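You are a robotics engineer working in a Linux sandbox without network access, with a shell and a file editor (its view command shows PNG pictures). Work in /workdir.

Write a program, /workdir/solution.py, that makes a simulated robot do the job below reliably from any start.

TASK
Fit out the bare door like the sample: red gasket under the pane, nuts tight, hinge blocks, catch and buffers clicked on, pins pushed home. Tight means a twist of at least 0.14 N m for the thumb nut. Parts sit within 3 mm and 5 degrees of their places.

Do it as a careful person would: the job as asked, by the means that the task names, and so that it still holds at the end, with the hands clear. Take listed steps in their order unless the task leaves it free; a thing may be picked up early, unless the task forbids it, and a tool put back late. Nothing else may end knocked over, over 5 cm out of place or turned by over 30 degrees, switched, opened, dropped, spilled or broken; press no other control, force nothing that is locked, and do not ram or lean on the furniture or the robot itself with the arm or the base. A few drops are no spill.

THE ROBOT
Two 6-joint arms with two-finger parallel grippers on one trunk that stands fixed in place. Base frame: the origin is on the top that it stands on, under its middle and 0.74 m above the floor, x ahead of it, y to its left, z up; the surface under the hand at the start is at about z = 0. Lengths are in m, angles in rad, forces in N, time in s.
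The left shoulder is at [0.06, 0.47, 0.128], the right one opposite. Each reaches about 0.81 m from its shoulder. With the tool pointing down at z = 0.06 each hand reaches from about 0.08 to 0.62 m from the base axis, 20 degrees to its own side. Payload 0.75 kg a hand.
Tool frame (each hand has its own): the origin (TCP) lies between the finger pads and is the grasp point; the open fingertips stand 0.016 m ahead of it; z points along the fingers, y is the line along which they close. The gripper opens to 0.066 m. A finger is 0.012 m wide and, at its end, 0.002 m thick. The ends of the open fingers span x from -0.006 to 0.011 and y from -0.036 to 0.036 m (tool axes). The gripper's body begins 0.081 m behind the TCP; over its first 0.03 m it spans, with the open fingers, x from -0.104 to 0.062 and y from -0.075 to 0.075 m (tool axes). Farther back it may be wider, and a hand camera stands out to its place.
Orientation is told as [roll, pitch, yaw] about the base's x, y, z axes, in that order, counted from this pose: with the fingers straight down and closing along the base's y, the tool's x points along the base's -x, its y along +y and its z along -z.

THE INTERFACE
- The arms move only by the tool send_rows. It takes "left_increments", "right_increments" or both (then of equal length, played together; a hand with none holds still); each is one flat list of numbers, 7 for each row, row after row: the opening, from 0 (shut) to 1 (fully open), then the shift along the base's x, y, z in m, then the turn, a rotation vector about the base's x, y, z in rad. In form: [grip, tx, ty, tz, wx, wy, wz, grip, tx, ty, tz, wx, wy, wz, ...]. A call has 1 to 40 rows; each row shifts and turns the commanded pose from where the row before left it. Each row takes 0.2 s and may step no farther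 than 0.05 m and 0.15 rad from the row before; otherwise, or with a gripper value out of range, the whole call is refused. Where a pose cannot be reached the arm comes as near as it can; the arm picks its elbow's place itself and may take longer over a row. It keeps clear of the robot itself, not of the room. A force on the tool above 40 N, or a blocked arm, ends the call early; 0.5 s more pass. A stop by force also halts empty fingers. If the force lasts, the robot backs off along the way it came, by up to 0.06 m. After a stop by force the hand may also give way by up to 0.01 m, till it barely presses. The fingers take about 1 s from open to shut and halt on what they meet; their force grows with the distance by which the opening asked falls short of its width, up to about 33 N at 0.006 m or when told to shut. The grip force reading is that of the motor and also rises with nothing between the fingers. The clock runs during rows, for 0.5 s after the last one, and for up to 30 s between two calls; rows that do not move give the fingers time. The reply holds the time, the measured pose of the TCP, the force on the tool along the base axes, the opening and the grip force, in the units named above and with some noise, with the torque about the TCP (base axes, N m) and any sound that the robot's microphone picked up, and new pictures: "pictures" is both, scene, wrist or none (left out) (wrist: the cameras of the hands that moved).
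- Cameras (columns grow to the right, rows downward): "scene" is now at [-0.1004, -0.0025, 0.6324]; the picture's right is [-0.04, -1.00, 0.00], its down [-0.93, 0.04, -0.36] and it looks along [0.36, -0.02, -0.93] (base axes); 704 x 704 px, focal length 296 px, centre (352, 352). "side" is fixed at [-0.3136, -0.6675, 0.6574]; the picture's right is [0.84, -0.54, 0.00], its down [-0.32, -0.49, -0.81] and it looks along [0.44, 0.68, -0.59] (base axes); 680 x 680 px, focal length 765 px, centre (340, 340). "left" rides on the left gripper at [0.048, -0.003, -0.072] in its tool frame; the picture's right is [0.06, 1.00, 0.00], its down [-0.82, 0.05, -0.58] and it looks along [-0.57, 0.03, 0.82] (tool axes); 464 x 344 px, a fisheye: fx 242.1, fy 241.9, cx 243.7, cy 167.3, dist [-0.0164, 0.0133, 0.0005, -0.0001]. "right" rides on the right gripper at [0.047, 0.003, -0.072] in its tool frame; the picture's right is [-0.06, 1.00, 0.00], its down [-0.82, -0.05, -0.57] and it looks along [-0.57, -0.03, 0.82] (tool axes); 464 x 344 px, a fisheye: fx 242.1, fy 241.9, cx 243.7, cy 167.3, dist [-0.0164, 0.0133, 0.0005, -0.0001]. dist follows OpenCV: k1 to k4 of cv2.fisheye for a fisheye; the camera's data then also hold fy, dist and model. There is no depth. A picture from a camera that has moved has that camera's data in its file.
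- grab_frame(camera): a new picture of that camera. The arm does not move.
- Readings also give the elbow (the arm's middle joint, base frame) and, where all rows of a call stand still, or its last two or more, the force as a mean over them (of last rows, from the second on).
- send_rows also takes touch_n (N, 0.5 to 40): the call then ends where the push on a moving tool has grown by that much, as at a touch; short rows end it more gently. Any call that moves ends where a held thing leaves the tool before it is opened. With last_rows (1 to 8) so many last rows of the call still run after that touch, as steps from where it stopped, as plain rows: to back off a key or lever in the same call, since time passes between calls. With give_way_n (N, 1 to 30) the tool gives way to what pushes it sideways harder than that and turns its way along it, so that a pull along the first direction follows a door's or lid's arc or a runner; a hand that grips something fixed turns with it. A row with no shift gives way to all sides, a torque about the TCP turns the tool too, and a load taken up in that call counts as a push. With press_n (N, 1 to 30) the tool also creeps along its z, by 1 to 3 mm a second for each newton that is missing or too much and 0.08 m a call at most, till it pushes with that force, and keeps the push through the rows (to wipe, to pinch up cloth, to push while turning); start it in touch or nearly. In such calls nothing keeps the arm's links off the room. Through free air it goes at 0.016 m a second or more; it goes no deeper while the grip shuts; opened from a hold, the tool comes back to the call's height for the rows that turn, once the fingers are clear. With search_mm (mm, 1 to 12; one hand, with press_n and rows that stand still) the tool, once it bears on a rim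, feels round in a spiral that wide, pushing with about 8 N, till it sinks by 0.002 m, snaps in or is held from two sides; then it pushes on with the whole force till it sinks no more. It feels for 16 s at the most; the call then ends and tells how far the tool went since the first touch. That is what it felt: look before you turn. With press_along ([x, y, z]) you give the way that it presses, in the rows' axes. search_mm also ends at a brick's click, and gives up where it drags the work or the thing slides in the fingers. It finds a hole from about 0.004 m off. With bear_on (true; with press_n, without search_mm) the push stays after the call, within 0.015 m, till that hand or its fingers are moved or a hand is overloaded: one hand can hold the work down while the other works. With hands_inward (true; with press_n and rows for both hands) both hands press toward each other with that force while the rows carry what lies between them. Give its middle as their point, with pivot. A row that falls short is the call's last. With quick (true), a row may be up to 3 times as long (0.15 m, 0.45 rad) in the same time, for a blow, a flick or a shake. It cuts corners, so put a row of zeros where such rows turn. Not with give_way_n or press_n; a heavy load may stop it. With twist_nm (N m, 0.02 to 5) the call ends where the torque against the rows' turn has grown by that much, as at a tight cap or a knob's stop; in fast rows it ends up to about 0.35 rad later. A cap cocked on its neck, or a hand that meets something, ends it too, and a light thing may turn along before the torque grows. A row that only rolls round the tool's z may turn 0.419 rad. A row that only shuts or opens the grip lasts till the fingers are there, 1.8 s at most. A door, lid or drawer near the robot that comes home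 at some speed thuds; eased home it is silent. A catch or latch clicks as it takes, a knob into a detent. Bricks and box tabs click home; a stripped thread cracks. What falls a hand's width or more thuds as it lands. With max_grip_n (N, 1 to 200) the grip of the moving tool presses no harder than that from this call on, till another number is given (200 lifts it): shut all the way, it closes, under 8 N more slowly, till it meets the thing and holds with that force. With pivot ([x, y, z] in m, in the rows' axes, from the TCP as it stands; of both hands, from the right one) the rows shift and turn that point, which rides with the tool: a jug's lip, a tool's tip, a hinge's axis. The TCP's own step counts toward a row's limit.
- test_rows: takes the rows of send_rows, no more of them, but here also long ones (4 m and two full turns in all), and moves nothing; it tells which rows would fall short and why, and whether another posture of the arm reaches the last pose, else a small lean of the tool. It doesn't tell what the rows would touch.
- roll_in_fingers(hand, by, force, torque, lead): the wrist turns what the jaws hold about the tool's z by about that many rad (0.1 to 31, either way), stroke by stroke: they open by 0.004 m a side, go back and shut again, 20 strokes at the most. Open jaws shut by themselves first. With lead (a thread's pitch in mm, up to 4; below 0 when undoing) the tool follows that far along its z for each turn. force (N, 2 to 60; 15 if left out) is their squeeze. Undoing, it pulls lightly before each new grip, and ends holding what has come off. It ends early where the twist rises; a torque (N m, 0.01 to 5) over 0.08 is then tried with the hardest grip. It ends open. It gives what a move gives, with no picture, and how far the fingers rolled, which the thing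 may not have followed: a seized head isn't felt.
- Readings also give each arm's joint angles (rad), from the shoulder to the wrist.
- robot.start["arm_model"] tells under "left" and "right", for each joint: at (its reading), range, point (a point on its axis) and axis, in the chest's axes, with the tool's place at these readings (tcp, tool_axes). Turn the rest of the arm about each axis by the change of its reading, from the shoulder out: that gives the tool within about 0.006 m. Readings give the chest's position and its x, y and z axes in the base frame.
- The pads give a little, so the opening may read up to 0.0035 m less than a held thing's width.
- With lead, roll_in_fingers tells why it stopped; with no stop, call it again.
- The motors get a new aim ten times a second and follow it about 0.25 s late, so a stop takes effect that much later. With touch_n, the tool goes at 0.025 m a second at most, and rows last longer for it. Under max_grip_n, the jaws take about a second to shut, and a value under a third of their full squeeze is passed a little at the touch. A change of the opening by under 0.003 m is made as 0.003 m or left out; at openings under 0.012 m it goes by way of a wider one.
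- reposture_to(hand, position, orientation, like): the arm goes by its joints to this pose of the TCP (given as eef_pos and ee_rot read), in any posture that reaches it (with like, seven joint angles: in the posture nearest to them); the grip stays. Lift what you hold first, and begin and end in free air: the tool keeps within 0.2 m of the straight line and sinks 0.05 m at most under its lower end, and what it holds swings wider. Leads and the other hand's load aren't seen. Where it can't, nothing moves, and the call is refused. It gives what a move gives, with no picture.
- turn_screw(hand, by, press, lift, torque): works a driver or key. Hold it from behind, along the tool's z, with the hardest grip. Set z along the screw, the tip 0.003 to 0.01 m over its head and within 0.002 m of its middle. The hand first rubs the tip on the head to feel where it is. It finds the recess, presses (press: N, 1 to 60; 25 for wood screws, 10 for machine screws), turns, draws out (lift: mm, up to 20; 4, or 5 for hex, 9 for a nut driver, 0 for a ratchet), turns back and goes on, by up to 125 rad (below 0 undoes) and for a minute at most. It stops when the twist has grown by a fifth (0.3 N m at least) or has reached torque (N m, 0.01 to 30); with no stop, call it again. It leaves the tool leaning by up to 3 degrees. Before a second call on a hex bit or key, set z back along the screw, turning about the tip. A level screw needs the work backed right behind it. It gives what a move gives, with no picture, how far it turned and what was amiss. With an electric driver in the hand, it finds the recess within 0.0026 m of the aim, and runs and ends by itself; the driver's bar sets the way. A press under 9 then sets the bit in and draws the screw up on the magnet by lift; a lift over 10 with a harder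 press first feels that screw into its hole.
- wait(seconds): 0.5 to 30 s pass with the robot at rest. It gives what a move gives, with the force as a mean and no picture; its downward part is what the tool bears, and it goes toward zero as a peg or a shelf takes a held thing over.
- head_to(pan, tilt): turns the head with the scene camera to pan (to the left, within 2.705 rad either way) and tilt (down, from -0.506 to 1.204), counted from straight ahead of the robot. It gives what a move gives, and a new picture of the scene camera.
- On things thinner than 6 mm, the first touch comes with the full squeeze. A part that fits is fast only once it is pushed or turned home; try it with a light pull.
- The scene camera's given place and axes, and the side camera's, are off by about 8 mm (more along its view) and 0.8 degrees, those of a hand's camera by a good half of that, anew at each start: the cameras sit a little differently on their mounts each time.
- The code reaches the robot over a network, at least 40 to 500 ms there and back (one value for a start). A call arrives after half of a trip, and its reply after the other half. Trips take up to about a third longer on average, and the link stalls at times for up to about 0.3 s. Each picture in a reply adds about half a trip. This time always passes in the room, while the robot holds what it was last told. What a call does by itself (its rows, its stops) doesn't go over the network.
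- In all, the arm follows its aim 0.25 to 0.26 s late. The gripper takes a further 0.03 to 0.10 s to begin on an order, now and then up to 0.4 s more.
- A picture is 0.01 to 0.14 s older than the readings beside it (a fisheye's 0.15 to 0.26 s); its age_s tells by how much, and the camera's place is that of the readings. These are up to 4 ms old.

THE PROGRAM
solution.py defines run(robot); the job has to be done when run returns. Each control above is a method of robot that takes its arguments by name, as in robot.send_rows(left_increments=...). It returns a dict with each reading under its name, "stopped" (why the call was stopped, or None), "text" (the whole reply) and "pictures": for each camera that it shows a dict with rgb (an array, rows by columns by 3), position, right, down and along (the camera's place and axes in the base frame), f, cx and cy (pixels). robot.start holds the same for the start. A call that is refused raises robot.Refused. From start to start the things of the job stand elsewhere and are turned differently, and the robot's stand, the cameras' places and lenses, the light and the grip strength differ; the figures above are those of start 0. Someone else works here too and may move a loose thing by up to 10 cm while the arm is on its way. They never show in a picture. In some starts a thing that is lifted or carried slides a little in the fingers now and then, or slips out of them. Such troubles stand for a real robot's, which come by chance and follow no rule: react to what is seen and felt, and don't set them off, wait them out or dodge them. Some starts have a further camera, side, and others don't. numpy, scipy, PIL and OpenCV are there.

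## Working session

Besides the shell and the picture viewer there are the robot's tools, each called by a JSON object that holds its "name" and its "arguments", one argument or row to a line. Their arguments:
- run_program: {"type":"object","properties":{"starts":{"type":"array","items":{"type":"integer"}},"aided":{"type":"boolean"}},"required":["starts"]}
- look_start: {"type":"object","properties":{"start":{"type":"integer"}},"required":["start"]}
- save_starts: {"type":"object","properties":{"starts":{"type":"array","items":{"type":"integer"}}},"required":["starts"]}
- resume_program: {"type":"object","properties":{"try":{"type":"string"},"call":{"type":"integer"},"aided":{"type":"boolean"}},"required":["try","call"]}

Start 0 reads:
t: 0.0
left_eef_pos: [0.3958, 0.4707, 0.2705]
left_ee_rot: [0.0, 0.021, -0.002]
left_contact_force: [0.2, -0.2, -0.7]
left_ft_torque: [-0.02, 0.01, 0.02]
left_grip_width: 0.0661
left_grip_force: 0.1
left_joint angles: [-0.002, -0.056, 0.0, 1.496, 0.0, 1.723, -0.005]
left_elbow: [0.1029, 0.4699, 0.431]
right_eef_pos: [0.324, -0.356, 0.2769]
right_ee_rot: [-0.007, 0.014, 0.004]
right_contact_force: [0.2, 0.2, 0.2]
right_ft_torque: [-0.01, 0.02, -0.02]
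right_grip_width: 0.0661
right_grip_force: 0.1
right_joint angles: [0.408, -0.215, 0.0, 1.642, 0.0, 1.731, 0.403]
right_elbow: [0.054, -0.4721, 0.434]
chest position: [0.0, 0.0, 0.128]
chest axes: [[1.0, -0.0002, 0.0], [0.0002, 1.0, 0.0], [0.0, 0.0, 1.0]]
head pan, tilt: [-0.044, 1.201]
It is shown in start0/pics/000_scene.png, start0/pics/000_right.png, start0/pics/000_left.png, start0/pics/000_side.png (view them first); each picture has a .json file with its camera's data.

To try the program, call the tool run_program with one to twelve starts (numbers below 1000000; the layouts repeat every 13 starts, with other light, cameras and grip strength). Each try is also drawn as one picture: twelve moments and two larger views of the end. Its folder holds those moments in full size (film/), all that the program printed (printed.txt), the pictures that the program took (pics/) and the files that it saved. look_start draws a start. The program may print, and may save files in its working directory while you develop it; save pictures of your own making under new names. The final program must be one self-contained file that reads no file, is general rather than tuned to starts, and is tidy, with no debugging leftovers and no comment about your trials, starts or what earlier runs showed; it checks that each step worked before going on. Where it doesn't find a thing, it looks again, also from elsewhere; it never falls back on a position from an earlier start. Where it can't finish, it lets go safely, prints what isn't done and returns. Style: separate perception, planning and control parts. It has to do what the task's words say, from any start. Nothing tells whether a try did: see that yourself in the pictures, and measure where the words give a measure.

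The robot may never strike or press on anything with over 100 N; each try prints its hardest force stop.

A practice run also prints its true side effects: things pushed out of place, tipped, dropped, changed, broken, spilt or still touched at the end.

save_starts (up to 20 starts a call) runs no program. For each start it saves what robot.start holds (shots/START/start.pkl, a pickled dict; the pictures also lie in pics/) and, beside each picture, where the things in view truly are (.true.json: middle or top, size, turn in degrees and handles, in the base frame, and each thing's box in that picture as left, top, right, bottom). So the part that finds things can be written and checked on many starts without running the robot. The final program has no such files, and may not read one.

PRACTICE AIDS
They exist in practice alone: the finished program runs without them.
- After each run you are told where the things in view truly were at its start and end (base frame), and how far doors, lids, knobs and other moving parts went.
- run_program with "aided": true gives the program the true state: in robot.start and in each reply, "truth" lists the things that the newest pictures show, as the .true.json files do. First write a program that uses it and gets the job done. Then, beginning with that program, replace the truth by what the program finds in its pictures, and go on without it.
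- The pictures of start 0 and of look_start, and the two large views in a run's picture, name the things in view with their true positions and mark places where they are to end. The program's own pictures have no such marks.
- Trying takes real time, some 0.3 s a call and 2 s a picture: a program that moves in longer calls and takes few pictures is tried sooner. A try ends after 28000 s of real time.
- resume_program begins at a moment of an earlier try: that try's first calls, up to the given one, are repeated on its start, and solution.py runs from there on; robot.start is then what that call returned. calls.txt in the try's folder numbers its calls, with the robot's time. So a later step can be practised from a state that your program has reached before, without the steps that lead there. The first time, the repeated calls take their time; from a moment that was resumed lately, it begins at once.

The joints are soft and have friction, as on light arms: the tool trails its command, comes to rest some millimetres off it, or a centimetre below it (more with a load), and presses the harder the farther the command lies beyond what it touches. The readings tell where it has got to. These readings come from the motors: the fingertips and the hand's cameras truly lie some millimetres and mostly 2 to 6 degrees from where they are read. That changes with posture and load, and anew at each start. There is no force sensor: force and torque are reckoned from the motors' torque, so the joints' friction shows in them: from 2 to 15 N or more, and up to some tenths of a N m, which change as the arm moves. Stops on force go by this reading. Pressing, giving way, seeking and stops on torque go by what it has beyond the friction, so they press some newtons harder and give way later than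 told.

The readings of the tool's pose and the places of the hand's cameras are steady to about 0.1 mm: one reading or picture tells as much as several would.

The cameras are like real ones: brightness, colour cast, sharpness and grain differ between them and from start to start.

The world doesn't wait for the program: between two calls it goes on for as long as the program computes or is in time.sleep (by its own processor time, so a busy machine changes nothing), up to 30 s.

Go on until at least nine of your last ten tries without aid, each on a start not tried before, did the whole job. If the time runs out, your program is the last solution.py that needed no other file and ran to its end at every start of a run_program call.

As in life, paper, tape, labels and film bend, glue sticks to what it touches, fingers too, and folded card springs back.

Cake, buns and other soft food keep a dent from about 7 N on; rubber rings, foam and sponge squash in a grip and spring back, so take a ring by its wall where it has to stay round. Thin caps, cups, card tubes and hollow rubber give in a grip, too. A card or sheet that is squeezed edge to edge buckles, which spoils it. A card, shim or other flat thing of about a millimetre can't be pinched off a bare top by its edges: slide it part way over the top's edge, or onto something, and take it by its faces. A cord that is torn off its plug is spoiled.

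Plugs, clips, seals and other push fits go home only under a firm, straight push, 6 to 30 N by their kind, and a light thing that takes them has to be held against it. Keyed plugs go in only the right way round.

```bash
cd /workdir; ls -laR . | head -50; for f in start0/pics/*.json; do echo $f; cat $f; echo; done; nproc; free -g; python3 -c "import cv2, numpy, scipy, sys; print(cv2.__version__, numpy.__version__, scipy.__version__, sys.version)"; pip list 2>/dev/null
```

```text
.:
total 16
drwxr-xr-x  4 agent agent 4096 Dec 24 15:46 .
drwxr-xr-x 22 root  root  4096 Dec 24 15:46 ..
drwxr-xr-x  2 agent agent 4096 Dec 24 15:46 pics
drwxr-xr-x  3 agent agent 4096 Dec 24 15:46 start0

./pics:
total 8
drwxr-xr-x 2 agent agent 4096 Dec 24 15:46 .
drwxr-xr-x 4 agent agent 4096 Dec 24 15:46 ..

./start0:
total 12
drwxr-xr-x 3 agent agent 4096 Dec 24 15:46 .
drwxr-xr-x 4 agent agent 4096 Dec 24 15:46 ..
drwxr-xr-x 2 agent agent 4096 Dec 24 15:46 pics

./start0/pics:
total 1840
drwxr-xr-x 2 agent agent   4096 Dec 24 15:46 .
drwxr-xr-x 3 agent agent   4096 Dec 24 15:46 ..
-rw-r--r-- 1 agent agent    274 Jan  1  1970 000_left.json
-rw-r--r-- 1 agent agent 259179 Jan  1  1970 000_left.png
-rw-r--r-- 1 agent agent    276 Jan  1  1970 000_right.json
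-rw-r--r-- 1 agent agent 253105 Jan  1  1970 000_right.png
-rw-r--r-- 1 agent agent    199 Jan  1  1970 000_scene.json
-rw-r--r-- 1 agent agent 654671 Jan  1  1970 000_scene.png
-rw-r--r-- 1 agent agent    198 Jan  1  1970 000_side.json
-rw-r--r-- 1 agent agent 684933 Jan  1  1970 000_side.png
start0/pics/000_left.json
{"position": [0.351, 0.4685, 0.3426], "right": [-0.0574, 0.9983, 0.0025], "down": [0.8285, 0.0463, 0.5579], "along": [0.5569, 0.0341, -0.8299], "f": 242.1, "cx": 243.7, "cy": 167.3, "fy": 241.9, "dist": [-0.0164, 0.0133, 0.0005, -0.0001], "model": "fisheye", "age_s": 0.224}
start0/pics/000_right.json
{"position": [0.2776, -0.3527, 0.3484], "right": [0.057, 0.9984, -0.0072], "down": [0.8249, -0.043, 0.5638], "along": [0.5625, -0.0381, -0.8259], "f": 242.1, "cx": 243.7, "cy": 167.3, "fy": 241.9, "dist": [-0.0164, 0.0133, 0.0005, -0.0001], "model": "fisheye", "age_s": 0.189}
start0/pics/000_scene.json
{"position": [-0.1004, -0.0025, 0.6324], "right": [-0.0432, -0.9991, 0.0], "down": [-0.9312, 0.0403, -0.3624], "along": [0.362, -0.0157, -0.932], "f": 296.5, "cx": 352.0, "cy": 352.0, "age_s": 0.049}
start0/pics/000_side.json
{"position": [-0.3136, -0.6675, 0.6574], "right": [0.8391, -0.544, 0.0], "down": [-0.3185, -0.4913, -0.8107], "along": [0.441, 0.6802, -0.5855], "f": 764.6, "cx": 340.0, "cy": 340.0, "age_s": 0.034}
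2
               total        used        free      shared  buff/cache   available
Mem:               3           0           3           0           0           3
Swap:              0           0           0
4.12.0 2.3.5 1.16.1 3.13.15 (main, Aug  5 2026, 12:25:43) [GCC 15.3.0]
```

View /workdir/start0/pics/000_scene.png

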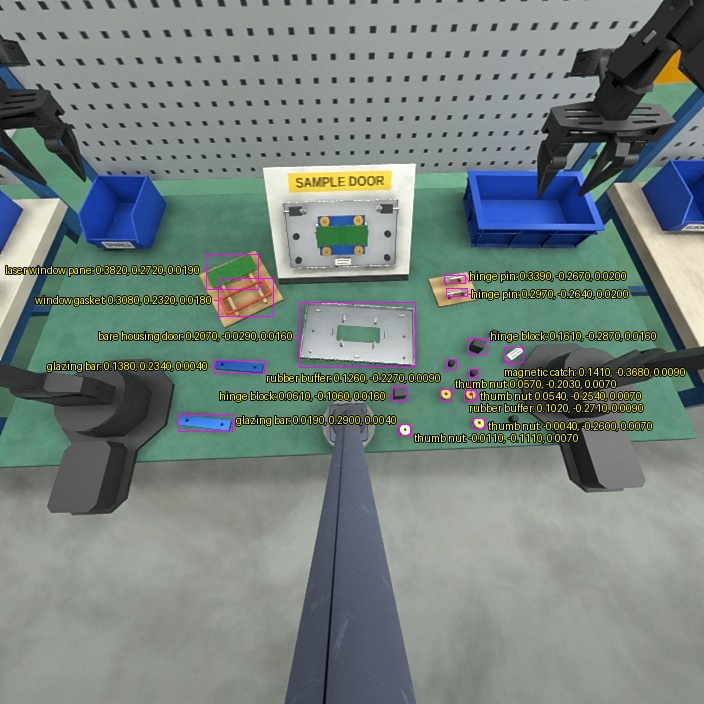

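View /workdir/start0/pics/000_side.png

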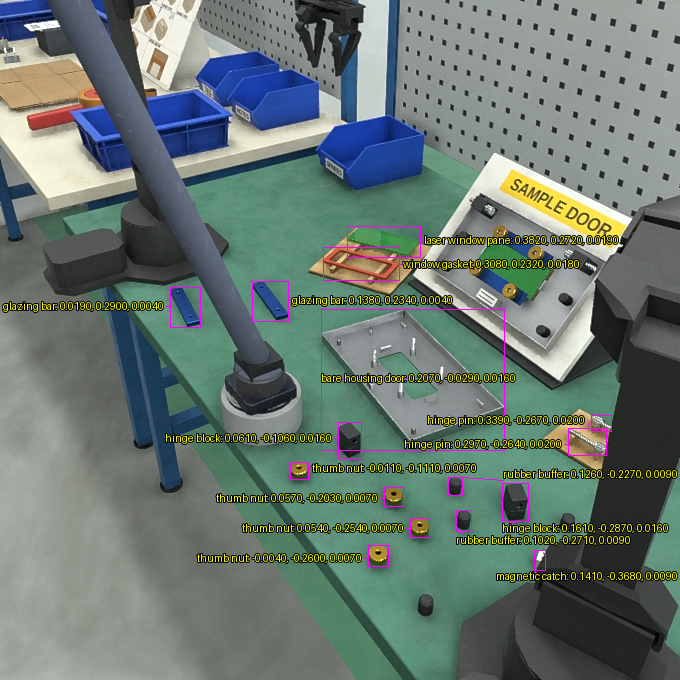

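View /workdir/start0/pics/000_left.png

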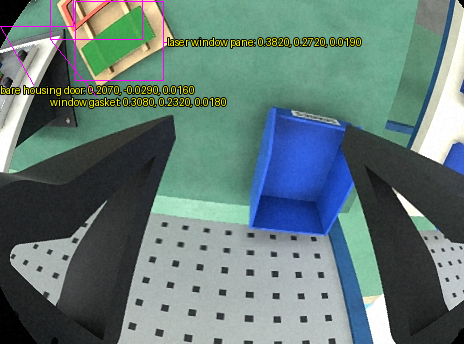

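View /workdir/start0/pics/000_right.png

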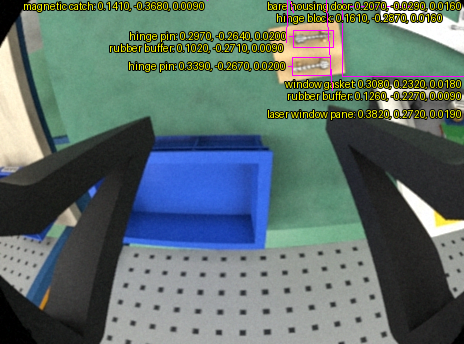

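{"name": "save_starts", "arguments": {
  "starts": [0,1,2,3,4,5,6,7,8,9,10,11,12,13,14,15,16,17,18,19]
}}

```text
shots/0: start.pkl, pics/000_scene.true.json, pics/000_right.true.json, pics/000_left.true.json, pics/000_side.true.json
shots/1: start.pkl, pics/000_scene.true.json, pics/000_right.true.json, pics/000_left.true.json, pics/000_side.true.json
shots/2: start.pkl, pics/000_scene.true.json, pics/000_right.true.json, pics/000_left.true.json, pics/000_side.true.json
shots/3: start.pkl, pics/000_scene.true.json, pics/000_right.true.json, pics/000_left.true.json, pics/000_side.true.json
shots/4: start.pkl, pics/000_scene.true.json, pics/000_right.true.json, pics/000_left.true.json, pics/000_side.true.json
shots/5: start.pkl, pics/000_scene.true.json, pics/000_right.true.json, pics/000_left.true.json, pics/000_side.true.json
shots/6: start.pkl, pics/000_scene.true.json, pics/000_right.true.json, pics/000_left.true.json, pics/000_side.true.json
shots/7: start.pkl, pics/000_scene.true.json, pics/000_right.true.json, pics/000_left.true.json, pics/000_side.true.json
shots/8: start.pkl, pics/000_scene.true.json, pics/000_right.true.json, pics/000_left.true.json, pics/000_side.true.json
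shots/9: start.pkl, pics/000_scene.true.json, pics/000_right.true.json, pics/000_left.true.json, pics/000_side.true.json
shots/10: start.pkl, pics/000_scene.true.json, pics/000_right.true.json, pics/000_left.true.json, pics/000_side.true.json
shots/11: start.pkl, pics/000_scene.true.json, pics/000_right.true.json, pics/000_left.true.json, pics/000_side.true.json
shots/12: start.pkl, pics/000_scene.true.json, pics/000_right.true.json, pics/000_left.true.json, pics/000_side.true.json
shots/13: start.pkl, pics/000_scene.true.json, pics/000_right.true.json, pics/000_left.true.json, pics/000_side.true.json
shots/14: start.pkl, pics/000_scene.true.json, pics/000_right.true.json, pics/000_left.true.json, pics/000_side.true.json
shots/15: start.pkl, pics/000_scene.true.json, pics/000_right.true.json, pics/000_left.true.json, pics/000_side.true.json
shots/16: start.pkl, pics/000_scene.true.json, pics/000_right.true.json, pics/000_left.true.json, pics/000_side.true.json
shots/17: start.pkl, pics/000_scene.true.json, pics/000_right.true.json, pics/000_left.true.json, pics/000_side.true.json
shots/18: start.pkl, pics/000_scene.true.json, pics/000_right.true.json, pics/000_left.true.json, pics/000_side.true.json
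shots/19: start.pkl, pics/000_scene.true.json, pics/000_right.true.json, pics/000_left.true.json, pics/000_side.true.json
```

```bash
cd /workdir; ls -R shots/0 shots/1; cat shots/0/pics/000_scene.true.json; echo; python3 -c "
import pickle
s=pickle.load(open('shots/0/start.pkl','rb'))
for k,v in s.items():
    if k=='pictures':
        for c,p in v.items(): print(c,{a:(b if a!='rgb' else b.shape) for a,b in p.items()})
    else: print(k,repr(v))
"
```

```text
shots/0:
pics
start.pkl

shots/0/pics:
000_left.json
000_left.png
000_left.true.json
000_right.json
000_right.png
000_right.true.json
000_scene.json
000_scene.png
000_scene.true.json
000_side.json
000_side.png
000_side.true.json

shots/1:
pics
start.pkl

shots/1/pics:
000_left.json
000_left.png
000_left.true.json
000_right.json
000_right.png
000_right.true.json
000_scene.json
000_scene.png
000_scene.true.json
000_side.json
000_side.png
000_side.true.json
{"time_s": 0.0, "things": [{"name": "bare housing door", "centre": [0.207, -0.029, 0.016], "size": [0.25, 0.14, 0.032], "yaw": -96.0, "tilt": 0, "foot_top_z": [0.0, 0.032], "box": [299, 302, 415, 367]}, {"name": "window gasket", "centre": [0.308, 0.232, 0.018], "size": [0.116, 0.052, 0.004], "yaw": -62.0, "tilt": 0, "foot_top_z": [0.016, 0.02], "box": [218, 278, 273, 316]}, {"name": "laser window pane", "centre": [0.382, 0.272, 0.019], "size": [0.116, 0.052, 0.006], "yaw": -62.0, "tilt": 0, "foot_top_z": [0.016, 0.022], "box": [206, 254, 258, 289]}, {"name": "glazing bar", "centre": [0.019, 0.29, 0.004], "size": [0.104, 0.02, 0.008], "yaw": -99.0, "tilt": 0, "foot_top_z": [0.0, 0.008], "box": [178, 415, 232, 431]}, {"name": "glazing bar", "centre": [0.138, 0.234, 0.004], "size": [0.104, 0.02, 0.008], "yaw": -97.0, "tilt": 0, "foot_top_z": [0.0, 0.008], "box": [214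, 360, 264, 373]}, {"name": "hinge pin", "centre": [0.297, -0.264, 0.02], "size": [0.012, 0.012, 0.05], "yaw": 106.0, "tilt": 90, "foot_top_z": [0.014, 0.026], "box": [446, 288, 467, 296]}, {"name": "hinge pin", "centre": [0.339, -0.267, 0.02], "size": [0.012, 0.012, 0.05], "yaw": 94.0, "tilt": 90, "foot_top_z": [0.014, 0.026], "box": [444, 275, 465, 283]}, {"name": "thumb nut", "centre": [-0.011, -0.111, 0.007], "size": [0.02, 0.02, 0.014], "yaw": -58.0, "tilt": 0, "foot_top_z": [0.0, 0.014], "box": [399, 424, 410, 435]}, {"name": "thumb nut", "centre": [0.054, -0.254, 0.007], "size": [0.02, 0.02, 0.014], "yaw": -83.0, "tilt": 0, "foot_top_z": [0.0, 0.014], "box": [464, 390, 476, 400]}, {"name": "thumb nut", "centre": [0.057, -0.203, 0.007], "size": [0.02, 0.02, 0.014], "yaw": -127.0, "tilt": 0, "foot_top_z": [0.0, 0.014], "box": [440, 389, 451, 400]}, {"name": "thumb nut", "centre": [-0.004, -0.26, 0.007], "size": [0.02, 0.02, 0.014], "yaw": -123.0, "tilt": 0, "foot_top_z": [0.0, 0.014], "box": [473, 418, 484, 429]}, {"name": "hinge block", "centre": [0.061, -0.106, 0.016], "size": [0.024, 0.018, 0.033], "yaw": -89.0, "tilt": 0, "foot_top_z": [0.0, 0.033], "box": [392, 387, 407, 400]}, {"name": "hinge block", "centre": [0.161, -0.287, 0.016], "size": [0.024, 0.018, 0.033], "yaw": -116.0, "tilt": 0, "foot_top_z": [0.0, 0.033], "box": [468, 338, 486, 354]}, {"name": "magnetic catch", "centre": [0.141, -0.368, 0.009], "size": [0.036, 0.014, 0.018], "yaw": -59.0, "tilt": 0, "foot_top_z": [0.0, 0.018], "box": [504, 347, 523, 362]}, {"name": "rubber buffer", "centre": [0.126, -0.227, 0.009], "size": [0.015, 0.015, 0.018], "yaw": -89.0, "tilt": 0, "foot_top_z": [0.0, 0.018], "box": [447, 359, 456, 368]}, {"name": "rubber buffer", "centre": [0.102, -0.271, 0.009], "size": [0.015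, 0.015, 0.018], "yaw": -64.0, "tilt": 0, "foot_top_z": [0.0, 0.018], "box": [469, 369, 478, 377]}]}
stopped None
text 't: 0.0\nleft_eef_pos: [0.3958, 0.4707, 0.2705]\nleft_ee_rot: [0.0, 0.021, -0.002]\nleft_contact_force: [0.2, -0.2, -0.7]\nleft_ft_torque: [-0.02, 0.01, 0.02]\nleft_grip_width: 0.0661\nleft_grip_force: 0.1\nleft_joint angles: [-0.002, -0.056, 0.0, 1.496, 0.0, 1.723, -0.005]\nleft_elbow: [0.1029, 0.4699, 0.431]\nright_eef_pos: [0.324, -0.356, 0.2769]\nright_ee_rot: [-0.007, 0.014, 0.004]\nright_contact_force: [0.2, 0.2, 0.2]\nright_ft_torque: [-0.01, 0.02, -0.02]\nright_grip_width: 0.0661\nright_grip_force: 0.1\nright_joint angles: [0.408, -0.215, 0.0, 1.642, 0.0, 1.731, 0.403]\nright_elbow: [0.054, -0.4721, 0.434]\nchest position: [0.0, 0.0, 0.128]\nchest axes: [[1.0, -0.0002, 0.0], [0.0002, 1.0, 0.0], [0.0, 0.0, 1.0]]\nhead pan, tilt: [-0.044, 1.201]'
t 0.0
left_eef_pos [0.3958, 0.4707, 0.2705]
left_ee_rot [0.0, 0.021, -0.002]
left_contact_force [0.2, -0.2, -0.7]
left_ft_torque [-0.02, 0.01, 0.02]
left_grip_width 0.0661
left_grip_force 0.1
left_joint angles [-0.002, -0.056, 0.0, 1.496, 0.0, 1.723, -0.005]
left_elbow [0.1029, 0.4699, 0.431]
right_eef_pos [0.324, -0.356, 0.2769]
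right_ee_rot [-0.007, 0.014, 0.004]
right_contact_force [0.2, 0.2, 0.2]
right_ft_torque [-0.01, 0.02, -0.02]
right_grip_width 0.0661
right_grip_force 0.1
right_joint angles [0.408, -0.215, 0.0, 1.642, 0.0, 1.731, 0.403]
right_elbow [0.054, -0.4721, 0.434]
chest position [0.0, 0.0, 0.128]
chest axes [[1.0, -0.0002, 0.0], [0.0002, 1.0, 0.0], [0.0, 0.0, 1.0]]
head pan, tilt [-0.044, 1.201]
scene {'position': array([-0.1004, -0.0025,  0.6324]), 'right': array([-0.0432, -0.9991,  0.    ]), 'down': array([-0.9312,  0.0403, -0.3624]), 'along': array([ 0.362 , -0.0157, -0.932 ]), 'f': 296.5, 'cx': 352.0, 'cy': 352.0, 'age_s': 0.049, 'rgb': (704, 704, 3)}
right {'position': array([ 0.2776, -0.3527,  0.3484]), 'right': array([ 0.057 ,  0.9984, -0.0072]), 'down': array([ 0.8249, -0.043 ,  0.5638]), 'along': array([ 0.5625, -0.0381, -0.8259]), 'f': 242.1, 'cx': 243.7, 'cy': 167.3, 'fy': 241.9, 'dist': array([-0.0164,  0.0133,  0.0005, -0.0001]), 'model': 'fisheye', 'age_s': 0.189, 'rgb': (344, 464, 3)}
left {'position': array([0.351 , 0.4685, 0.3426]), 'right': array([-0.0574,  0.9983,  0.0025]), 'down': array([0.8285, 0.0463, 0.5579]), 'along': array([ 0.5569,  0.0341, -0.8299]), 'f': 242.1, 'cx': 243.7, 'cy': 167.3, 'fy': 241.9, 'dist': array([-0.0164,  0.0133,  0.0005, -0.0001]), 'model': 'fisheye', 'age_s': 0.224, 'rgb': (344, 464, 3)}
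side {'position': array([-0.3136, -0.6675,  0.6574]), 'right': array([ 0.8391, -0.544 ,  0.    ]), 'down': array([-0.3185, -0.4913, -0.8107]), 'along': array([ 0.441 ,  0.6802, -0.5855]), 'f': 764.6, 'cx': 340.0, 'cy': 340.0, 'age_s': 0.034, 'rgb': (680, 680, 3)}
arm_model {'left': {'at': [-0.00244, -0.05603, 0.0, 1.49592, -0.00017, 1.72334, -0.00471], 'range': [[-3.05433, 3.05433], [-1.81514, 1.22173], [0.0, 0.0], [0.03491, 3.10669], [-3.05433, 3.05433], [-1.8326, 2.19911], [-3.05433, 3.05433]], 'point': [[0.06, 0.47, -0.048], [0.06, 0.47, 0.0], [0.06, 0.47, 0.0], [0.1026, 0.4701, 0.3029], [0.3009, 0.4706, 0.329], [0.4001, 0.4708, 0.3421], [0.3978, 0.4708, 0.2374]], 'axis': [[0.0, 0.0, -1.0], [-0.0024, 1.0, 0.0], [0.0, 0.0, 0.0], [-0.0024, 1.0, 0.0], [-0.9914, -0.0024, -0.1306], [-0.0025, 1.0, 0.0002], [0.0215, -0.0002, 0.9998]], 'slides': [False, False, False, False, False, False, False], 'tcp': [0.3958, 0.4709, 0.1424], 'tool_axes': [[-0.9998, 0.0015, 0.0207], [0.0015, 1.0, 0.0002], [-0.0207, 0.0002, -0.9998]]}, 'right': {'at': [0.40788, -0.21537, 0.0, 1.64288, -0.00052, 1.73084, 0.40335], 'range': [[-3.05433, 3.05433], [-1.81514, 1.22173], [0.0, 0.0], [0.03491, 3.10669], [-3.05433, 3.05433], [-1.8326, 2.19911], [-3.05433, 3.05433]], 'point': [[0.06, -0.47, -0.048], [0.06, -0.47, 0.0], [0.06, -0.47, 0.0], [0.0545, -0.4724, 0.3058], [0.2363, -0.3938, 0.3344], [0.3271, -0.3546, 0.3487], [0.3255, -0.3553, 0.2439]], 'axis': [[0.0, 0.0, 1.0], [-0.3967, 0.918, 0.0], [0.0, 0.0, 0.0], [-0.3967, 0.918, 0.0], [0.9086, 0.3926, 0.1428], [-0.3966, 0.918, -0.0005], [-0.0152, -0.0071, -0.9999]], 'slides': [False, False, False, False, False, False, False], 'tcp': [0.3241, -0.356, 0.149], 'tool_axes': [[-0.9999, -0.0036, 0.0144], [-0.0037, 1.0, -0.007], [-0.0144, -0.0071, -0.9999]]}}
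```

```bash
cd /workdir; mkdir -p tools view; python3 -c "
import json,pickle
for s in range(20):
    st=pickle.load(open(f'shots/{s}/start.pkl','rb'))
    print('==',s, list(st['pictures']), st['left_eef_pos'], st['right_eef_pos'], st['chest position'], st['head pan, tilt'], st['pictures']['scene']['position'], st['pictures']['scene']['f'], st['pictures']['left']['f'], st['arm_model']['left']['point'][0], st['arm_model']['right']['point'][0])
    if s>14: continue
    seen={}
    for c in ['scene','side','left','right']:
        try: T=json.load(open(f'shots/{s}/pics/000_{c}.true.json'))['things']
        except: continue
        for t in T: seen[(t['name'],tuple(t['centre']))]=t
    for k in sorted(seen): print('   ',k[0],k[1],seen[k]['yaw'],seen[k]['size'] if s<2 or 'door' in k[0] else '')
"
```

```text
== 0 ['scene', 'right', 'left', 'side'] [0.3958, 0.4707, 0.2705] [0.324, -0.356, 0.2769] [0.0, 0.0, 0.128] [-0.044, 1.201] [-0.1004 -0.0025  0.6324] 296.5 242.1 [0.06, 0.47, -0.048] [0.06, -0.47, -0.048]
    bare housing door (0.207, -0.029, 0.016) -96.0 [0.25, 0.14, 0.032]
    glazing bar (0.019, 0.29, 0.004) -99.0 [0.104, 0.02, 0.008]
    glazing bar (0.138, 0.234, 0.004) -97.0 [0.104, 0.02, 0.008]
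    hinge block (0.061, -0.106, 0.016) -89.0 [0.024, 0.018, 0.033]
    hinge block (0.161, -0.287, 0.016) -116.0 [0.024, 0.018, 0.033]
    hinge pin (0.297, -0.264, 0.02) 106.0 [0.012, 0.012, 0.05]
    hinge pin (0.339, -0.267, 0.02) 94.0 [0.012, 0.012, 0.05]
    laser window pane (0.382, 0.272, 0.019) -62.0 [0.116, 0.052, 0.006]
    magnetic catch (0.141, -0.368, 0.009) -59.0 [0.036, 0.014, 0.018]
    rubber buffer (0.102, -0.271, 0.009) -64.0 [0.015, 0.015, 0.018]
    rubber buffer (0.126, -0.227, 0.009) -89.0 [0.015, 0.015, 0.018]
    thumb nut (-0.011, -0.111, 0.007) -58.0 [0.02, 0.02, 0.014]
    thumb nut (-0.004, -0.26, 0.007) -123.0 [0.02, 0.02, 0.014]
    thumb nut (0.054, -0.254, 0.007) -83.0 [0.02, 0.02, 0.014]
    thumb nut (0.057, -0.203, 0.007) -127.0 [0.02, 0.02, 0.014]
    window gasket (0.308, 0.232, 0.018) -62.0 [0.116, 0.052, 0.004]
== 1 ['scene', 'right', 'left', 'side'] [0.3241, 0.1414, 0.247] [0.3333, -0.1146, 0.2534] [0.0001, -0.0002, 0.1281] [0.037, 1.138] [-0.0952  0.0025  0.6363] 327.3 242.1 [0.06, 0.47, -0.048] [0.06, -0.47, -0.048]
    bare housing door (0.194, 0.075, 0.016) -111.0 [0.25, 0.14, 0.032]
    glazing bar (0.01, 0.279, 0.004) -107.0 [0.104, 0.02, 0.008]
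    glazing bar (0.124, 0.332, 0.004) -63.0 [0.104, 0.02, 0.008]
    hinge block (0.153, -0.207, 0.016) -87.0 [0.024, 0.018, 0.033]
    hinge block (0.236, -0.096, 0.016) -83.0 [0.024, 0.018, 0.033]
    hinge pin (0.248, -0.2, 0.02) 70.0 [0.012, 0.012, 0.05]
    hinge pin (0.28, -0.226, 0.02) 58.0 [0.012, 0.012, 0.05]
    laser window pane (0.317, 0.343, 0.019) -91.0 [0.116, 0.052, 0.006]
    magnetic catch (0.149, -0.34, 0.009) -97.0 [0.036, 0.014, 0.018]
    rubber buffer (0.091, -0.222, 0.009) -83.0 [0.015, 0.015, 0.018]
    rubber buffer (0.105, -0.095, 0.009) -55.0 [0.015, 0.015, 0.018]
    thumb nut (0.028, -0.311, 0.007) -110.0 [0.02, 0.02, 0.014]
    thumb nut (0.041, -0.209, 0.007) -115.0 [0.02, 0.02, 0.014]
    thumb nut (0.047, -0.167, 0.007) -96.0 [0.02, 0.02, 0.014]
    thumb nut (0.049, -0.08, 0.007) -113.0 [0.02, 0.02, 0.014]
    window gasket (0.233, 0.345, 0.018) -91.0 [0.116, 0.052, 0.004]
== 2 ['scene', 'right', 'left', 'side'] [0.3942, 0.4716, 0.2019] [0.266, -0.3235, 0.3347] [-0.0001, 0.0001, 0.128] [-0.059, 1.182] [-0.0989 -0.0037  0.6335] 348.1 242.1 [0.06, 0.47, -0.048] [0.06, -0.47, -0.048]
    bare housing door (0.177, 0.019, 0.016) -70.0 [0.25, 0.14, 0.032]
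    glazing bar (0.005, 0.163, 0.004) -100.0 
    glazing bar (0.092, 0.256, 0.004) -95.0 
    hinge block (0.202, -0.168, 0.016) -113.0 
    hinge block (0.216, -0.302, 0.016) -86.0 
    hinge pin (0.291, -0.256, 0.02) 118.0 
    hinge pin (0.332, -0.25, 0.02) 106.0 
    laser window pane (0.257, 0.262, 0.019) -97.0 
    magnetic catch (0.169, -0.273, 0.009) -75.0 
    rubber buffer (0.018, -0.079, 0.009) -99.0 
    rubber buffer (0.122, -0.178, 0.009) -109.0 
    thumb nut (-0.013, -0.293, 0.007) -64.0 
    thumb nut (0.004, -0.247, 0.007) -105.0 
    thumb nut (0.03, -0.164, 0.007) -88.0 
    thumb nut (0.06, -0.219, 0.007) -75.0 
    window gasket (0.174, 0.273, 0.018) -97.0 
== 3 ['scene', 'right', 'left', 'side'] [0.3344, 0.1125, 0.2386] [0.3338, -0.1103, 0.2047] [0.0001, -0.0001, 0.1281] [-0.045, 1.201] [-0.1004 -0.0027  0.6324] 266.1 242.1 [0.06, 0.47, -0.048] [0.06, -0.47, -0.048]
    bare housing door (0.185, 0.094, 0.016) -100.0 [0.25, 0.14, 0.032]
    glazing bar (0.012, 0.209, 0.004) -78.0 
    glazing bar (0.094, 0.311, 0.004) -113.0 
    hinge block (0.102, -0.114, 0.016) -78.0 
    hinge block (0.261, -0.12, 0.016) -86.0 
    hinge pin (0.355, -0.178, 0.02) 89.0 
    hinge pin (0.394, -0.192, 0.02) 77.0 
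    laser window pane (0.347, 0.334, 0.019) -85.0 
    magnetic catch (0.153, -0.221, 0.009) -93.0 
    rubber buffer (0.082, -0.181, 0.009) -92.0 
    rubber buffer (0.139, -0.09, 0.009) -57.0 
    thumb nut (-0.01, -0.096, 0.007) -108.0 
    thumb nut (0.028, -0.145, 0.007) -57.0 
    thumb nut (0.047, -0.098, 0.007) -75.0 
    thumb nut (0.059, -0.224, 0.007) -106.0 
    window gasket (0.264, 0.327, 0.018) -85.0 
== 4 ['scene', 'right', 'left', 'side'] [0.3453, 0.07, 0.2041] [0.3709, -0.191, 0.2059] [0.0, -0.0001, 0.1279] [0.052, 1.201] [-0.1003  0.0032  0.6324] 309.8 242.1 [0.06, 0.47, -0.048] [0.06, -0.47, -0.048]
    bare housing door (0.151, 0.055, 0.016) -98.0 [0.25, 0.14, 0.032]
    glazing bar (0.014, 0.3, 0.004) -120.0 
    glazing bar (0.092, 0.283, 0.004) -99.0 
    hinge block (0.191, -0.191, 0.016) -103.0 
    hinge block (0.293, -0.094, 0.016) -91.0 
    hinge pin (0.335, -0.18, 0.02) 64.0 
    hinge pin (0.364, -0.209, 0.02) 52.0 
    laser window pane (0.307, 0.308, 0.019) -115.0 
    magnetic catch (0.149, -0.247, 0.009) -112.0 
    rubber buffer (0.033, -0.067, 0.009) -82.0 
    rubber buffer (0.076, -0.221, 0.009) -125.0 
    thumb nut (-0.007, -0.321, 0.007) -84.0 
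    thumb nut (-0.002, -0.158, 0.007) -116.0 
    thumb nut (0.007, -0.105, 0.007) -89.0 
    thumb nut (0.053, -0.116, 0.007) -79.0 
    window gasket (0.231, 0.344, 0.018) -115.0 
== 5 ['scene', 'right', 'left', 'side'] [0.3952, 0.4686, 0.2321] [0.2963, -0.3794, 0.2391] [0.0001, -0.0002, 0.1281] [0.023, 1.201] [-0.1003  0.0014  0.6324] 275.3 242.1 [0.06, 0.47, -0.048] [0.06, -0.47, -0.048]
    bare housing door (0.158, -0.026, 0.016) -102.0 [0.25, 0.14, 0.032]
    glazing bar (-0.01, 0.268, 0.004) -103.0 
    glazing bar (0.066, 0.194, 0.004) -116.0 
    hinge block (0.137, -0.194, 0.016) -62.0 
    hinge block (0.185, -0.303, 0.016) -100.0 
    hinge pin (0.239, -0.252, 0.02) 99.0 
    hinge pin (0.279, -0.259, 0.02) 87.0 
    laser window pane (0.247, 0.234, 0.019) -89.0 
    magnetic catch (0.149, -0.367, 0.009) -80.0 
    rubber buffer (0.039, -0.149, 0.009) -84.0 
    rubber buffer (0.052, -0.194, 0.009) -73.0 
    thumb nut (0.01, -0.215, 0.007) -74.0 
    thumb nut (0.027, -0.113, 0.007) -99.0 
    thumb nut (0.044, -0.34, 0.007) -54.0 
    thumb nut (0.046, -0.283, 0.007) -98.0 
    window gasket (0.163, 0.233, 0.018) -89.0 
== 6 ['scene', 'right', 'left', 'side'] [0.3357, 0.1072, 0.2046] [0.4058, -0.2828, 0.2302] [0.0001, 0.0001, 0.128] [-0.061, 1.159] [-0.097  -0.0039  0.6349] 334.0 242.1 [0.06, 0.47, -0.048] [0.06, -0.47, -0.048]
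    bare housing door (0.199, 0.06, 0.016) -112.0 [0.25, 0.14, 0.032]
    glazing bar (0.007, 0.197, 0.004) -94.0 
    glazing bar (0.154, 0.271, 0.004) -101.0 
    hinge block (0.149, -0.12, 0.016) -125.0 
    hinge block (0.27, -0.173, 0.016) -120.0 
    hinge pin (0.349, -0.175, 0.02) 87.0 
    hinge pin (0.387, -0.191, 0.02) 75.0 
    laser window pane (0.373, 0.311, 0.019) -97.0 
    magnetic catch (0.144, -0.255, 0.009) -77.0 
    rubber buffer (0.161, -0.181, 0.009) -102.0 
    rubber buffer (0.207, -0.184, 0.009) -120.0 
    thumb nut (-0.018, -0.175, 0.007) -96.0 
    thumb nut (-0.003, -0.351, 0.007) -76.0 
    thumb nut (0.042, -0.257, 0.007) -116.0 
    thumb nut (0.052, -0.199, 0.007) -105.0 
    window gasket (0.289, 0.321, 0.018) -97.0 
== 7 ['scene', 'right', 'left', 'side'] [0.35, 0.0393, 0.2039] [0.3907, -0.341, 0.2569] [-0.0002, -0.0, 0.1281] [-0.017, 1.101] [-0.0923 -0.0011  0.6387] 322.7 242.1 [0.06, 0.47, -0.048] [0.06, -0.47, -0.048]
    bare housing door (0.217, 0.053, 0.016) -79.0 [0.25, 0.14, 0.032]
    glazing bar (0.005, 0.224, 0.004) -88.0 
    glazing bar (0.046, 0.191, 0.004) -92.0 
    hinge block (0.134, -0.157, 0.016) -99.0 
    hinge block (0.171, -0.15, 0.016) -99.0 
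    hinge pin (0.284, -0.216, 0.02) 107.0 
    hinge pin (0.325, -0.218, 0.02) 95.0 
    laser window pane (0.293, 0.32, 0.019) -79.0 
    magnetic catch (0.203, -0.335, 0.009) -111.0 
    rubber buffer (0.058, -0.15, 0.009) -94.0 
    rubber buffer (0.139, -0.245, 0.009) -118.0 
    thumb nut (-0.017, -0.194, 0.007) -90.0 
    thumb nut (0.02, -0.096, 0.007) -90.0 
    thumb nut (0.057, -0.268, 0.007) -93.0 
    thumb nut (0.061, -0.215, 0.007) -86.0 
    window gasket (0.211, 0.304, 0.018) -79.0 
== 8 ['scene', 'right', 'left', 'side'] [0.2864, 0.0161, 0.2036] [0.3774, -0.4693, 0.2866] [0.0, 0.0, 0.128] [0.0, 1.201] [-0.1003  0.      0.6324] 344.3 242.1 [0.06, 0.47, -0.048] [0.06, -0.47, -0.048]
    bare housing door (0.201, 0.033, 0.016) -122.0 [0.25, 0.14, 0.032]
    glazing bar (0.01, 0.211, 0.004) -107.0 
    glazing bar (0.077, 0.305, 0.004) -102.0 
    hinge block (0.153, -0.22, 0.016) -57.0 
    hinge block (0.171, -0.275, 0.016) -67.0 
    hinge pin (0.258, -0.259, 0.02) 86.0 
    hinge pin (0.296, -0.276, 0.02) 74.0 
    laser window pane (0.273, 0.277, 0.019) -108.0 
    magnetic catch (0.183, -0.348, 0.009) -64.0 
    rubber buffer (-0.017, -0.18, 0.009) -113.0 
    rubber buffer (0.192, -0.171, 0.009) -74.0 
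    thumb nut (0.016, -0.294, 0.007) -91.0 
    thumb nut (0.022, -0.103, 0.007) -103.0 
    thumb nut (0.033, -0.255, 0.007) -81.0 
    thumb nut (0.119, -0.151, 0.007) -70.0 
    window gasket (0.194, 0.303, 0.018) -108.0 
== 9 ['scene', 'right', 'left', 'side'] [0.344, 0.075, 0.204] [0.3772, -0.3333, 0.2689] [0.0, 0.0001, 0.128] [0.131, 1.201] [-0.1008  0.0078  0.6324] 320.2 242.1 [0.06, 0.47, -0.048] [0.06, -0.47, -0.048]
    bare housing door (0.194, 0.028, 0.016) -82.0 [0.25, 0.14, 0.032]
    glazing bar (-0.017, 0.337, 0.004) -96.0 
    glazing bar (0.068, 0.259, 0.004) -60.0 
    hinge block (0.147, -0.147, 0.016) -105.0 
    hinge block (0.173, -0.195, 0.016) -98.0 
    hinge pin (0.277, -0.197, 0.02) 89.0 
    hinge pin (0.315, -0.211, 0.02) 77.0 
    laser window pane (0.302, 0.347, 0.019) -97.0 
    magnetic catch (0.263, -0.339, 0.009) -59.0 
    rubber buffer (-0.005, -0.091, 0.009) -122.0 
    rubber buffer (0.091, -0.156, 0.009) -101.0 
    thumb nut (0.008, -0.213, 0.007) -117.0 
    thumb nut (0.029, -0.158, 0.007) -73.0 
    thumb nut (0.032, -0.255, 0.007) -84.0 
    thumb nut (0.043, -0.085, 0.007) -72.0 
    window gasket (0.218, 0.357, 0.018) -97.0 
== 10 ['scene', 'right', 'left', 'side'] [0.2873, 0.0073, 0.2038] [0.3397, -0.4301, 0.3062] [-0.0001, 0.0001, 0.128] [0.044, 1.108] [-0.0929  0.0029  0.6382] 267.0 242.1 [0.06, 0.47, -0.048] [0.06, -0.47, -0.048]
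    bare housing door (0.184, 0.044, 0.016) -115.0 [0.25, 0.14, 0.032]
    glazing bar (-0.008, 0.319, 0.004) -92.0 
    glazing bar (0.083, 0.285, 0.004) -50.0 
    hinge block (0.163, -0.227, 0.016) -112.0 
    hinge block (0.177, -0.163, 0.016) -85.0 
    hinge pin (0.246, -0.182, 0.02) 123.0 
    hinge pin (0.286, -0.173, 0.02) 111.0 
    laser window pane (0.288, 0.366, 0.019) -83.0 
    magnetic catch (0.275, -0.313, 0.009) -65.0 
    rubber buffer (-0.004, -0.121, 0.009) -57.0 
    rubber buffer (0.116, -0.158, 0.009) -114.0 
    thumb nut (0.006, -0.191, 0.007) -92.0 
    thumb nut (0.029, -0.291, 0.007) -106.0 
    thumb nut (0.038, -0.145, 0.007) -95.0 
    thumb nut (0.055, -0.247, 0.007) -55.0 
    window gasket (0.205, 0.355, 0.018) -83.0 
== 11 ['scene', 'right', 'left', 'side'] [0.3419, 0.0858, 0.2402] [0.3694, -0.1924, 0.2054] [-0.0002, -0.0001, 0.1281] [0.082, 1.201] [-0.1005  0.0049  0.6324] 358.9 242.1 [0.06, 0.47, -0.048] [0.06, -0.47, -0.048]
    bare housing door (0.166, 0.041, 0.016) -73.0 [0.25, 0.14, 0.032]
    glazing bar (-0.008, 0.219, 0.004) -86.0 
    glazing bar (0.051, 0.32, 0.004) -106.0 
    hinge block (0.132, -0.176, 0.016) -104.0 
    hinge block (0.185, -0.136, 0.016) -116.0 
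    hinge pin (0.247, -0.197, 0.02) 106.0 
    hinge pin (0.288, -0.2, 0.02) 94.0 
    laser window pane (0.269, 0.348, 0.019) -61.0 
    magnetic catch (0.036, -0.313, 0.009) -65.0 
    rubber buffer (0.078, -0.186, 0.009) -74.0 
    rubber buffer (0.177, -0.2, 0.009) -124.0 
    thumb nut (-0.016, -0.152, 0.007) -109.0 
    thumb nut (-0.012, -0.25, 0.007) -73.0 
    thumb nut (0.027, -0.219, 0.007) -93.0 
    thumb nut (0.049, -0.13, 0.007) -111.0 
    window gasket (0.195, 0.307, 0.018) -61.0 
== 12 ['scene', 'right', 'left', 'side'] [0.352, 0.0231, 0.2042] [0.3567, -0.3318, 0.3012] [0.0001, 0.0001, 0.1277] [0.0, 1.072] [-0.09   -0.      0.6408] 297.7 242.1 [0.06, 0.47, -0.048] [0.06, -0.47, -0.048]
    bare housing door (0.198, 0.048, 0.016) -94.0 [0.25, 0.14, 0.032]
    glazing bar (0.057, 0.183, 0.004) -72.0 
    glazing bar (0.127, 0.271, 0.004) -88.0 
    hinge block (0.151, -0.24, 0.016) -102.0 
    hinge block (0.152, -0.194, 0.016) -103.0 
    hinge pin (0.234, -0.193, 0.02) 134.0 
    hinge pin (0.272, -0.176, 0.02) 122.0 
    laser window pane (0.339, 0.36, 0.019) -67.0 
    magnetic catch (0.132, -0.361, 0.009) -71.0 
    rubber buffer (-0.006, -0.155, 0.009) -62.0 
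    rubber buffer (0.062, -0.058, 0.009) -107.0 
    thumb nut (0.026, -0.106, 0.007) -104.0 
    thumb nut (0.036, -0.185, 0.007) -86.0 
    thumb nut (0.049, -0.336, 0.007) -88.0 
    thumb nut (0.081, -0.096, 0.007) -68.0 
    window gasket (0.261, 0.327, 0.018) -67.0 
== 13 ['scene', 'right', 'left', 'side'] [0.396, 0.4709, 0.2776] [0.3862, -0.4543, 0.2842] [0.0001, -0.0002, 0.1281] [-0.009, 1.201] [-1.003e-01 -5.000e-04  6.324e-01] 316.3 242.1 [0.06, 0.47, -0.048] [0.06, -0.47, -0.048]
    bare housing door (0.207, -0.029, 0.016) -96.0 [0.25, 0.14, 0.032]
    glazing bar (0.019, 0.29, 0.004) -99.0 
    glazing bar (0.138, 0.234, 0.004) -97.0 
    hinge block (0.061, -0.106, 0.016) -89.0 
    hinge block (0.161, -0.287, 0.016) -116.0 
    hinge pin (0.297, -0.264, 0.02) 106.0 
    hinge pin (0.339, -0.267, 0.02) 94.0 
    laser window pane (0.382, 0.272, 0.019) -62.0 
    magnetic catch (0.141, -0.368, 0.009) -59.0 
    rubber buffer (0.102, -0.271, 0.009) -64.0 
    rubber buffer (0.126, -0.227, 0.009) -89.0 
    thumb nut (-0.011, -0.111, 0.007) -58.0 
    thumb nut (-0.004, -0.26, 0.007) -123.0 
    thumb nut (0.054, -0.254, 0.007) -83.0 
    thumb nut (0.057, -0.203, 0.007) -127.0 
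    window gasket (0.308, 0.232, 0.018) -62.0 
== 14 ['scene', 'right', 'left', 'side'] [0.3251, 0.1408, 0.2716] [0.278, -0.0745, 0.2663] [0.0001, -0.0, 0.128] [0.086, 1.171] [-0.0982  0.0054  0.6342] 268.9 242.1 [0.06, 0.47, -0.048] [0.06, -0.47, -0.048]
    bare housing door (0.194, 0.075, 0.016) -111.0 [0.25, 0.14, 0.032]
    glazing bar (0.01, 0.279, 0.004) -107.0 
    glazing bar (0.124, 0.332, 0.004) -63.0 
    hinge block (0.153, -0.207, 0.016) -87.0 
    hinge block (0.236, -0.096, 0.016) -83.0 
    hinge pin (0.248, -0.2, 0.02) 70.0 
    hinge pin (0.28, -0.226, 0.02) 58.0 
    laser window pane (0.317, 0.343, 0.019) -91.0 
    magnetic catch (0.149, -0.34, 0.009) -97.0 
    rubber buffer (0.091, -0.222, 0.009) -83.0 
    rubber buffer (0.105, -0.095, 0.009) -55.0 
    thumb nut (0.028, -0.311, 0.007) -110.0 
    thumb nut (0.041, -0.209, 0.007) -115.0 
    thumb nut (0.047, -0.167, 0.007) -96.0 
    thumb nut (0.049, -0.08, 0.007) -113.0 
    window gasket (0.233, 0.345, 0.018) -91.0 
== 15 ['scene', 'right', 'left', 'side'] [0.3963, 0.4714, 0.2793] [0.3887, -0.4553, 0.2863] [0.0, -0.0, 0.1279] [-0.026, 1.201] [-0.1003 -0.0015  0.6325] 265.9 242.1 [0.06, 0.47, -0.048] [0.06, -0.47, -0.048]
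== 16 ['scene', 'right', 'left', 'side'] [0.3259, 0.1345, 0.2054] [0.3367, -0.1005, 0.2045] [-0.0, -0.0002, 0.1278] [0.045, 1.201] [-0.1003  0.0027  0.6325] 280.1 242.1 [0.06, 0.47, -0.048] [0.06, -0.47, -0.048]
== 17 ['scene', 'right', 'left', 'side'] [0.3376, 0.1025, 0.2045] [0.3031, -0.1824, 0.278] [0.0002, 0.0001, 0.1279] [0.084, 1.201] [-0.1005  0.005   0.6324] 306.5 242.1 [0.06, 0.47, -0.048] [0.06, -0.47, -0.048]
== 18 ['scene', 'right', 'left', 'side'] [0.395, 0.4687, 0.222] [0.3408, -0.4452, 0.2291] [-0.0001, 0.0001, 0.1279] [-0.002, 1.201] [-1.003e-01 -2.000e-04  6.324e-01] 262.4 242.1 [0.06, 0.47, -0.048] [0.06, -0.47, -0.048]
== 19 ['scene', 'right', 'left', 'side'] [0.3357, 0.1073, 0.2049] [0.3053, -0.1775, 0.2771] [-0.0, 0.0, 0.128] [-0.061, 1.155] [-0.0967 -0.0039  0.6351] 285.6 242.1 [0.06, 0.47, -0.048] [0.06, -0.47, -0.048]
```

```bash
cd /workdir; python3 -c "
import cv2,numpy as np
for s in [0]:
    im=cv2.imread(f'shots/{s}/pics/000_scene.png')
    cv2.imwrite('view/a.png',cv2.resize(im[150:380,250:440],None,fx=5,fy=5,interpolation=cv2.INTER_CUBIC))
    im=cv2.imread(f'shots/{s}/pics/000_side.png')
    cv2.imwrite('view/b.png',cv2.resize(im[140:500,290:650],None,fx=3.4,fy=3.4,interpolation=cv2.INTER_CUBIC))
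"
```

```text
(no output)
```

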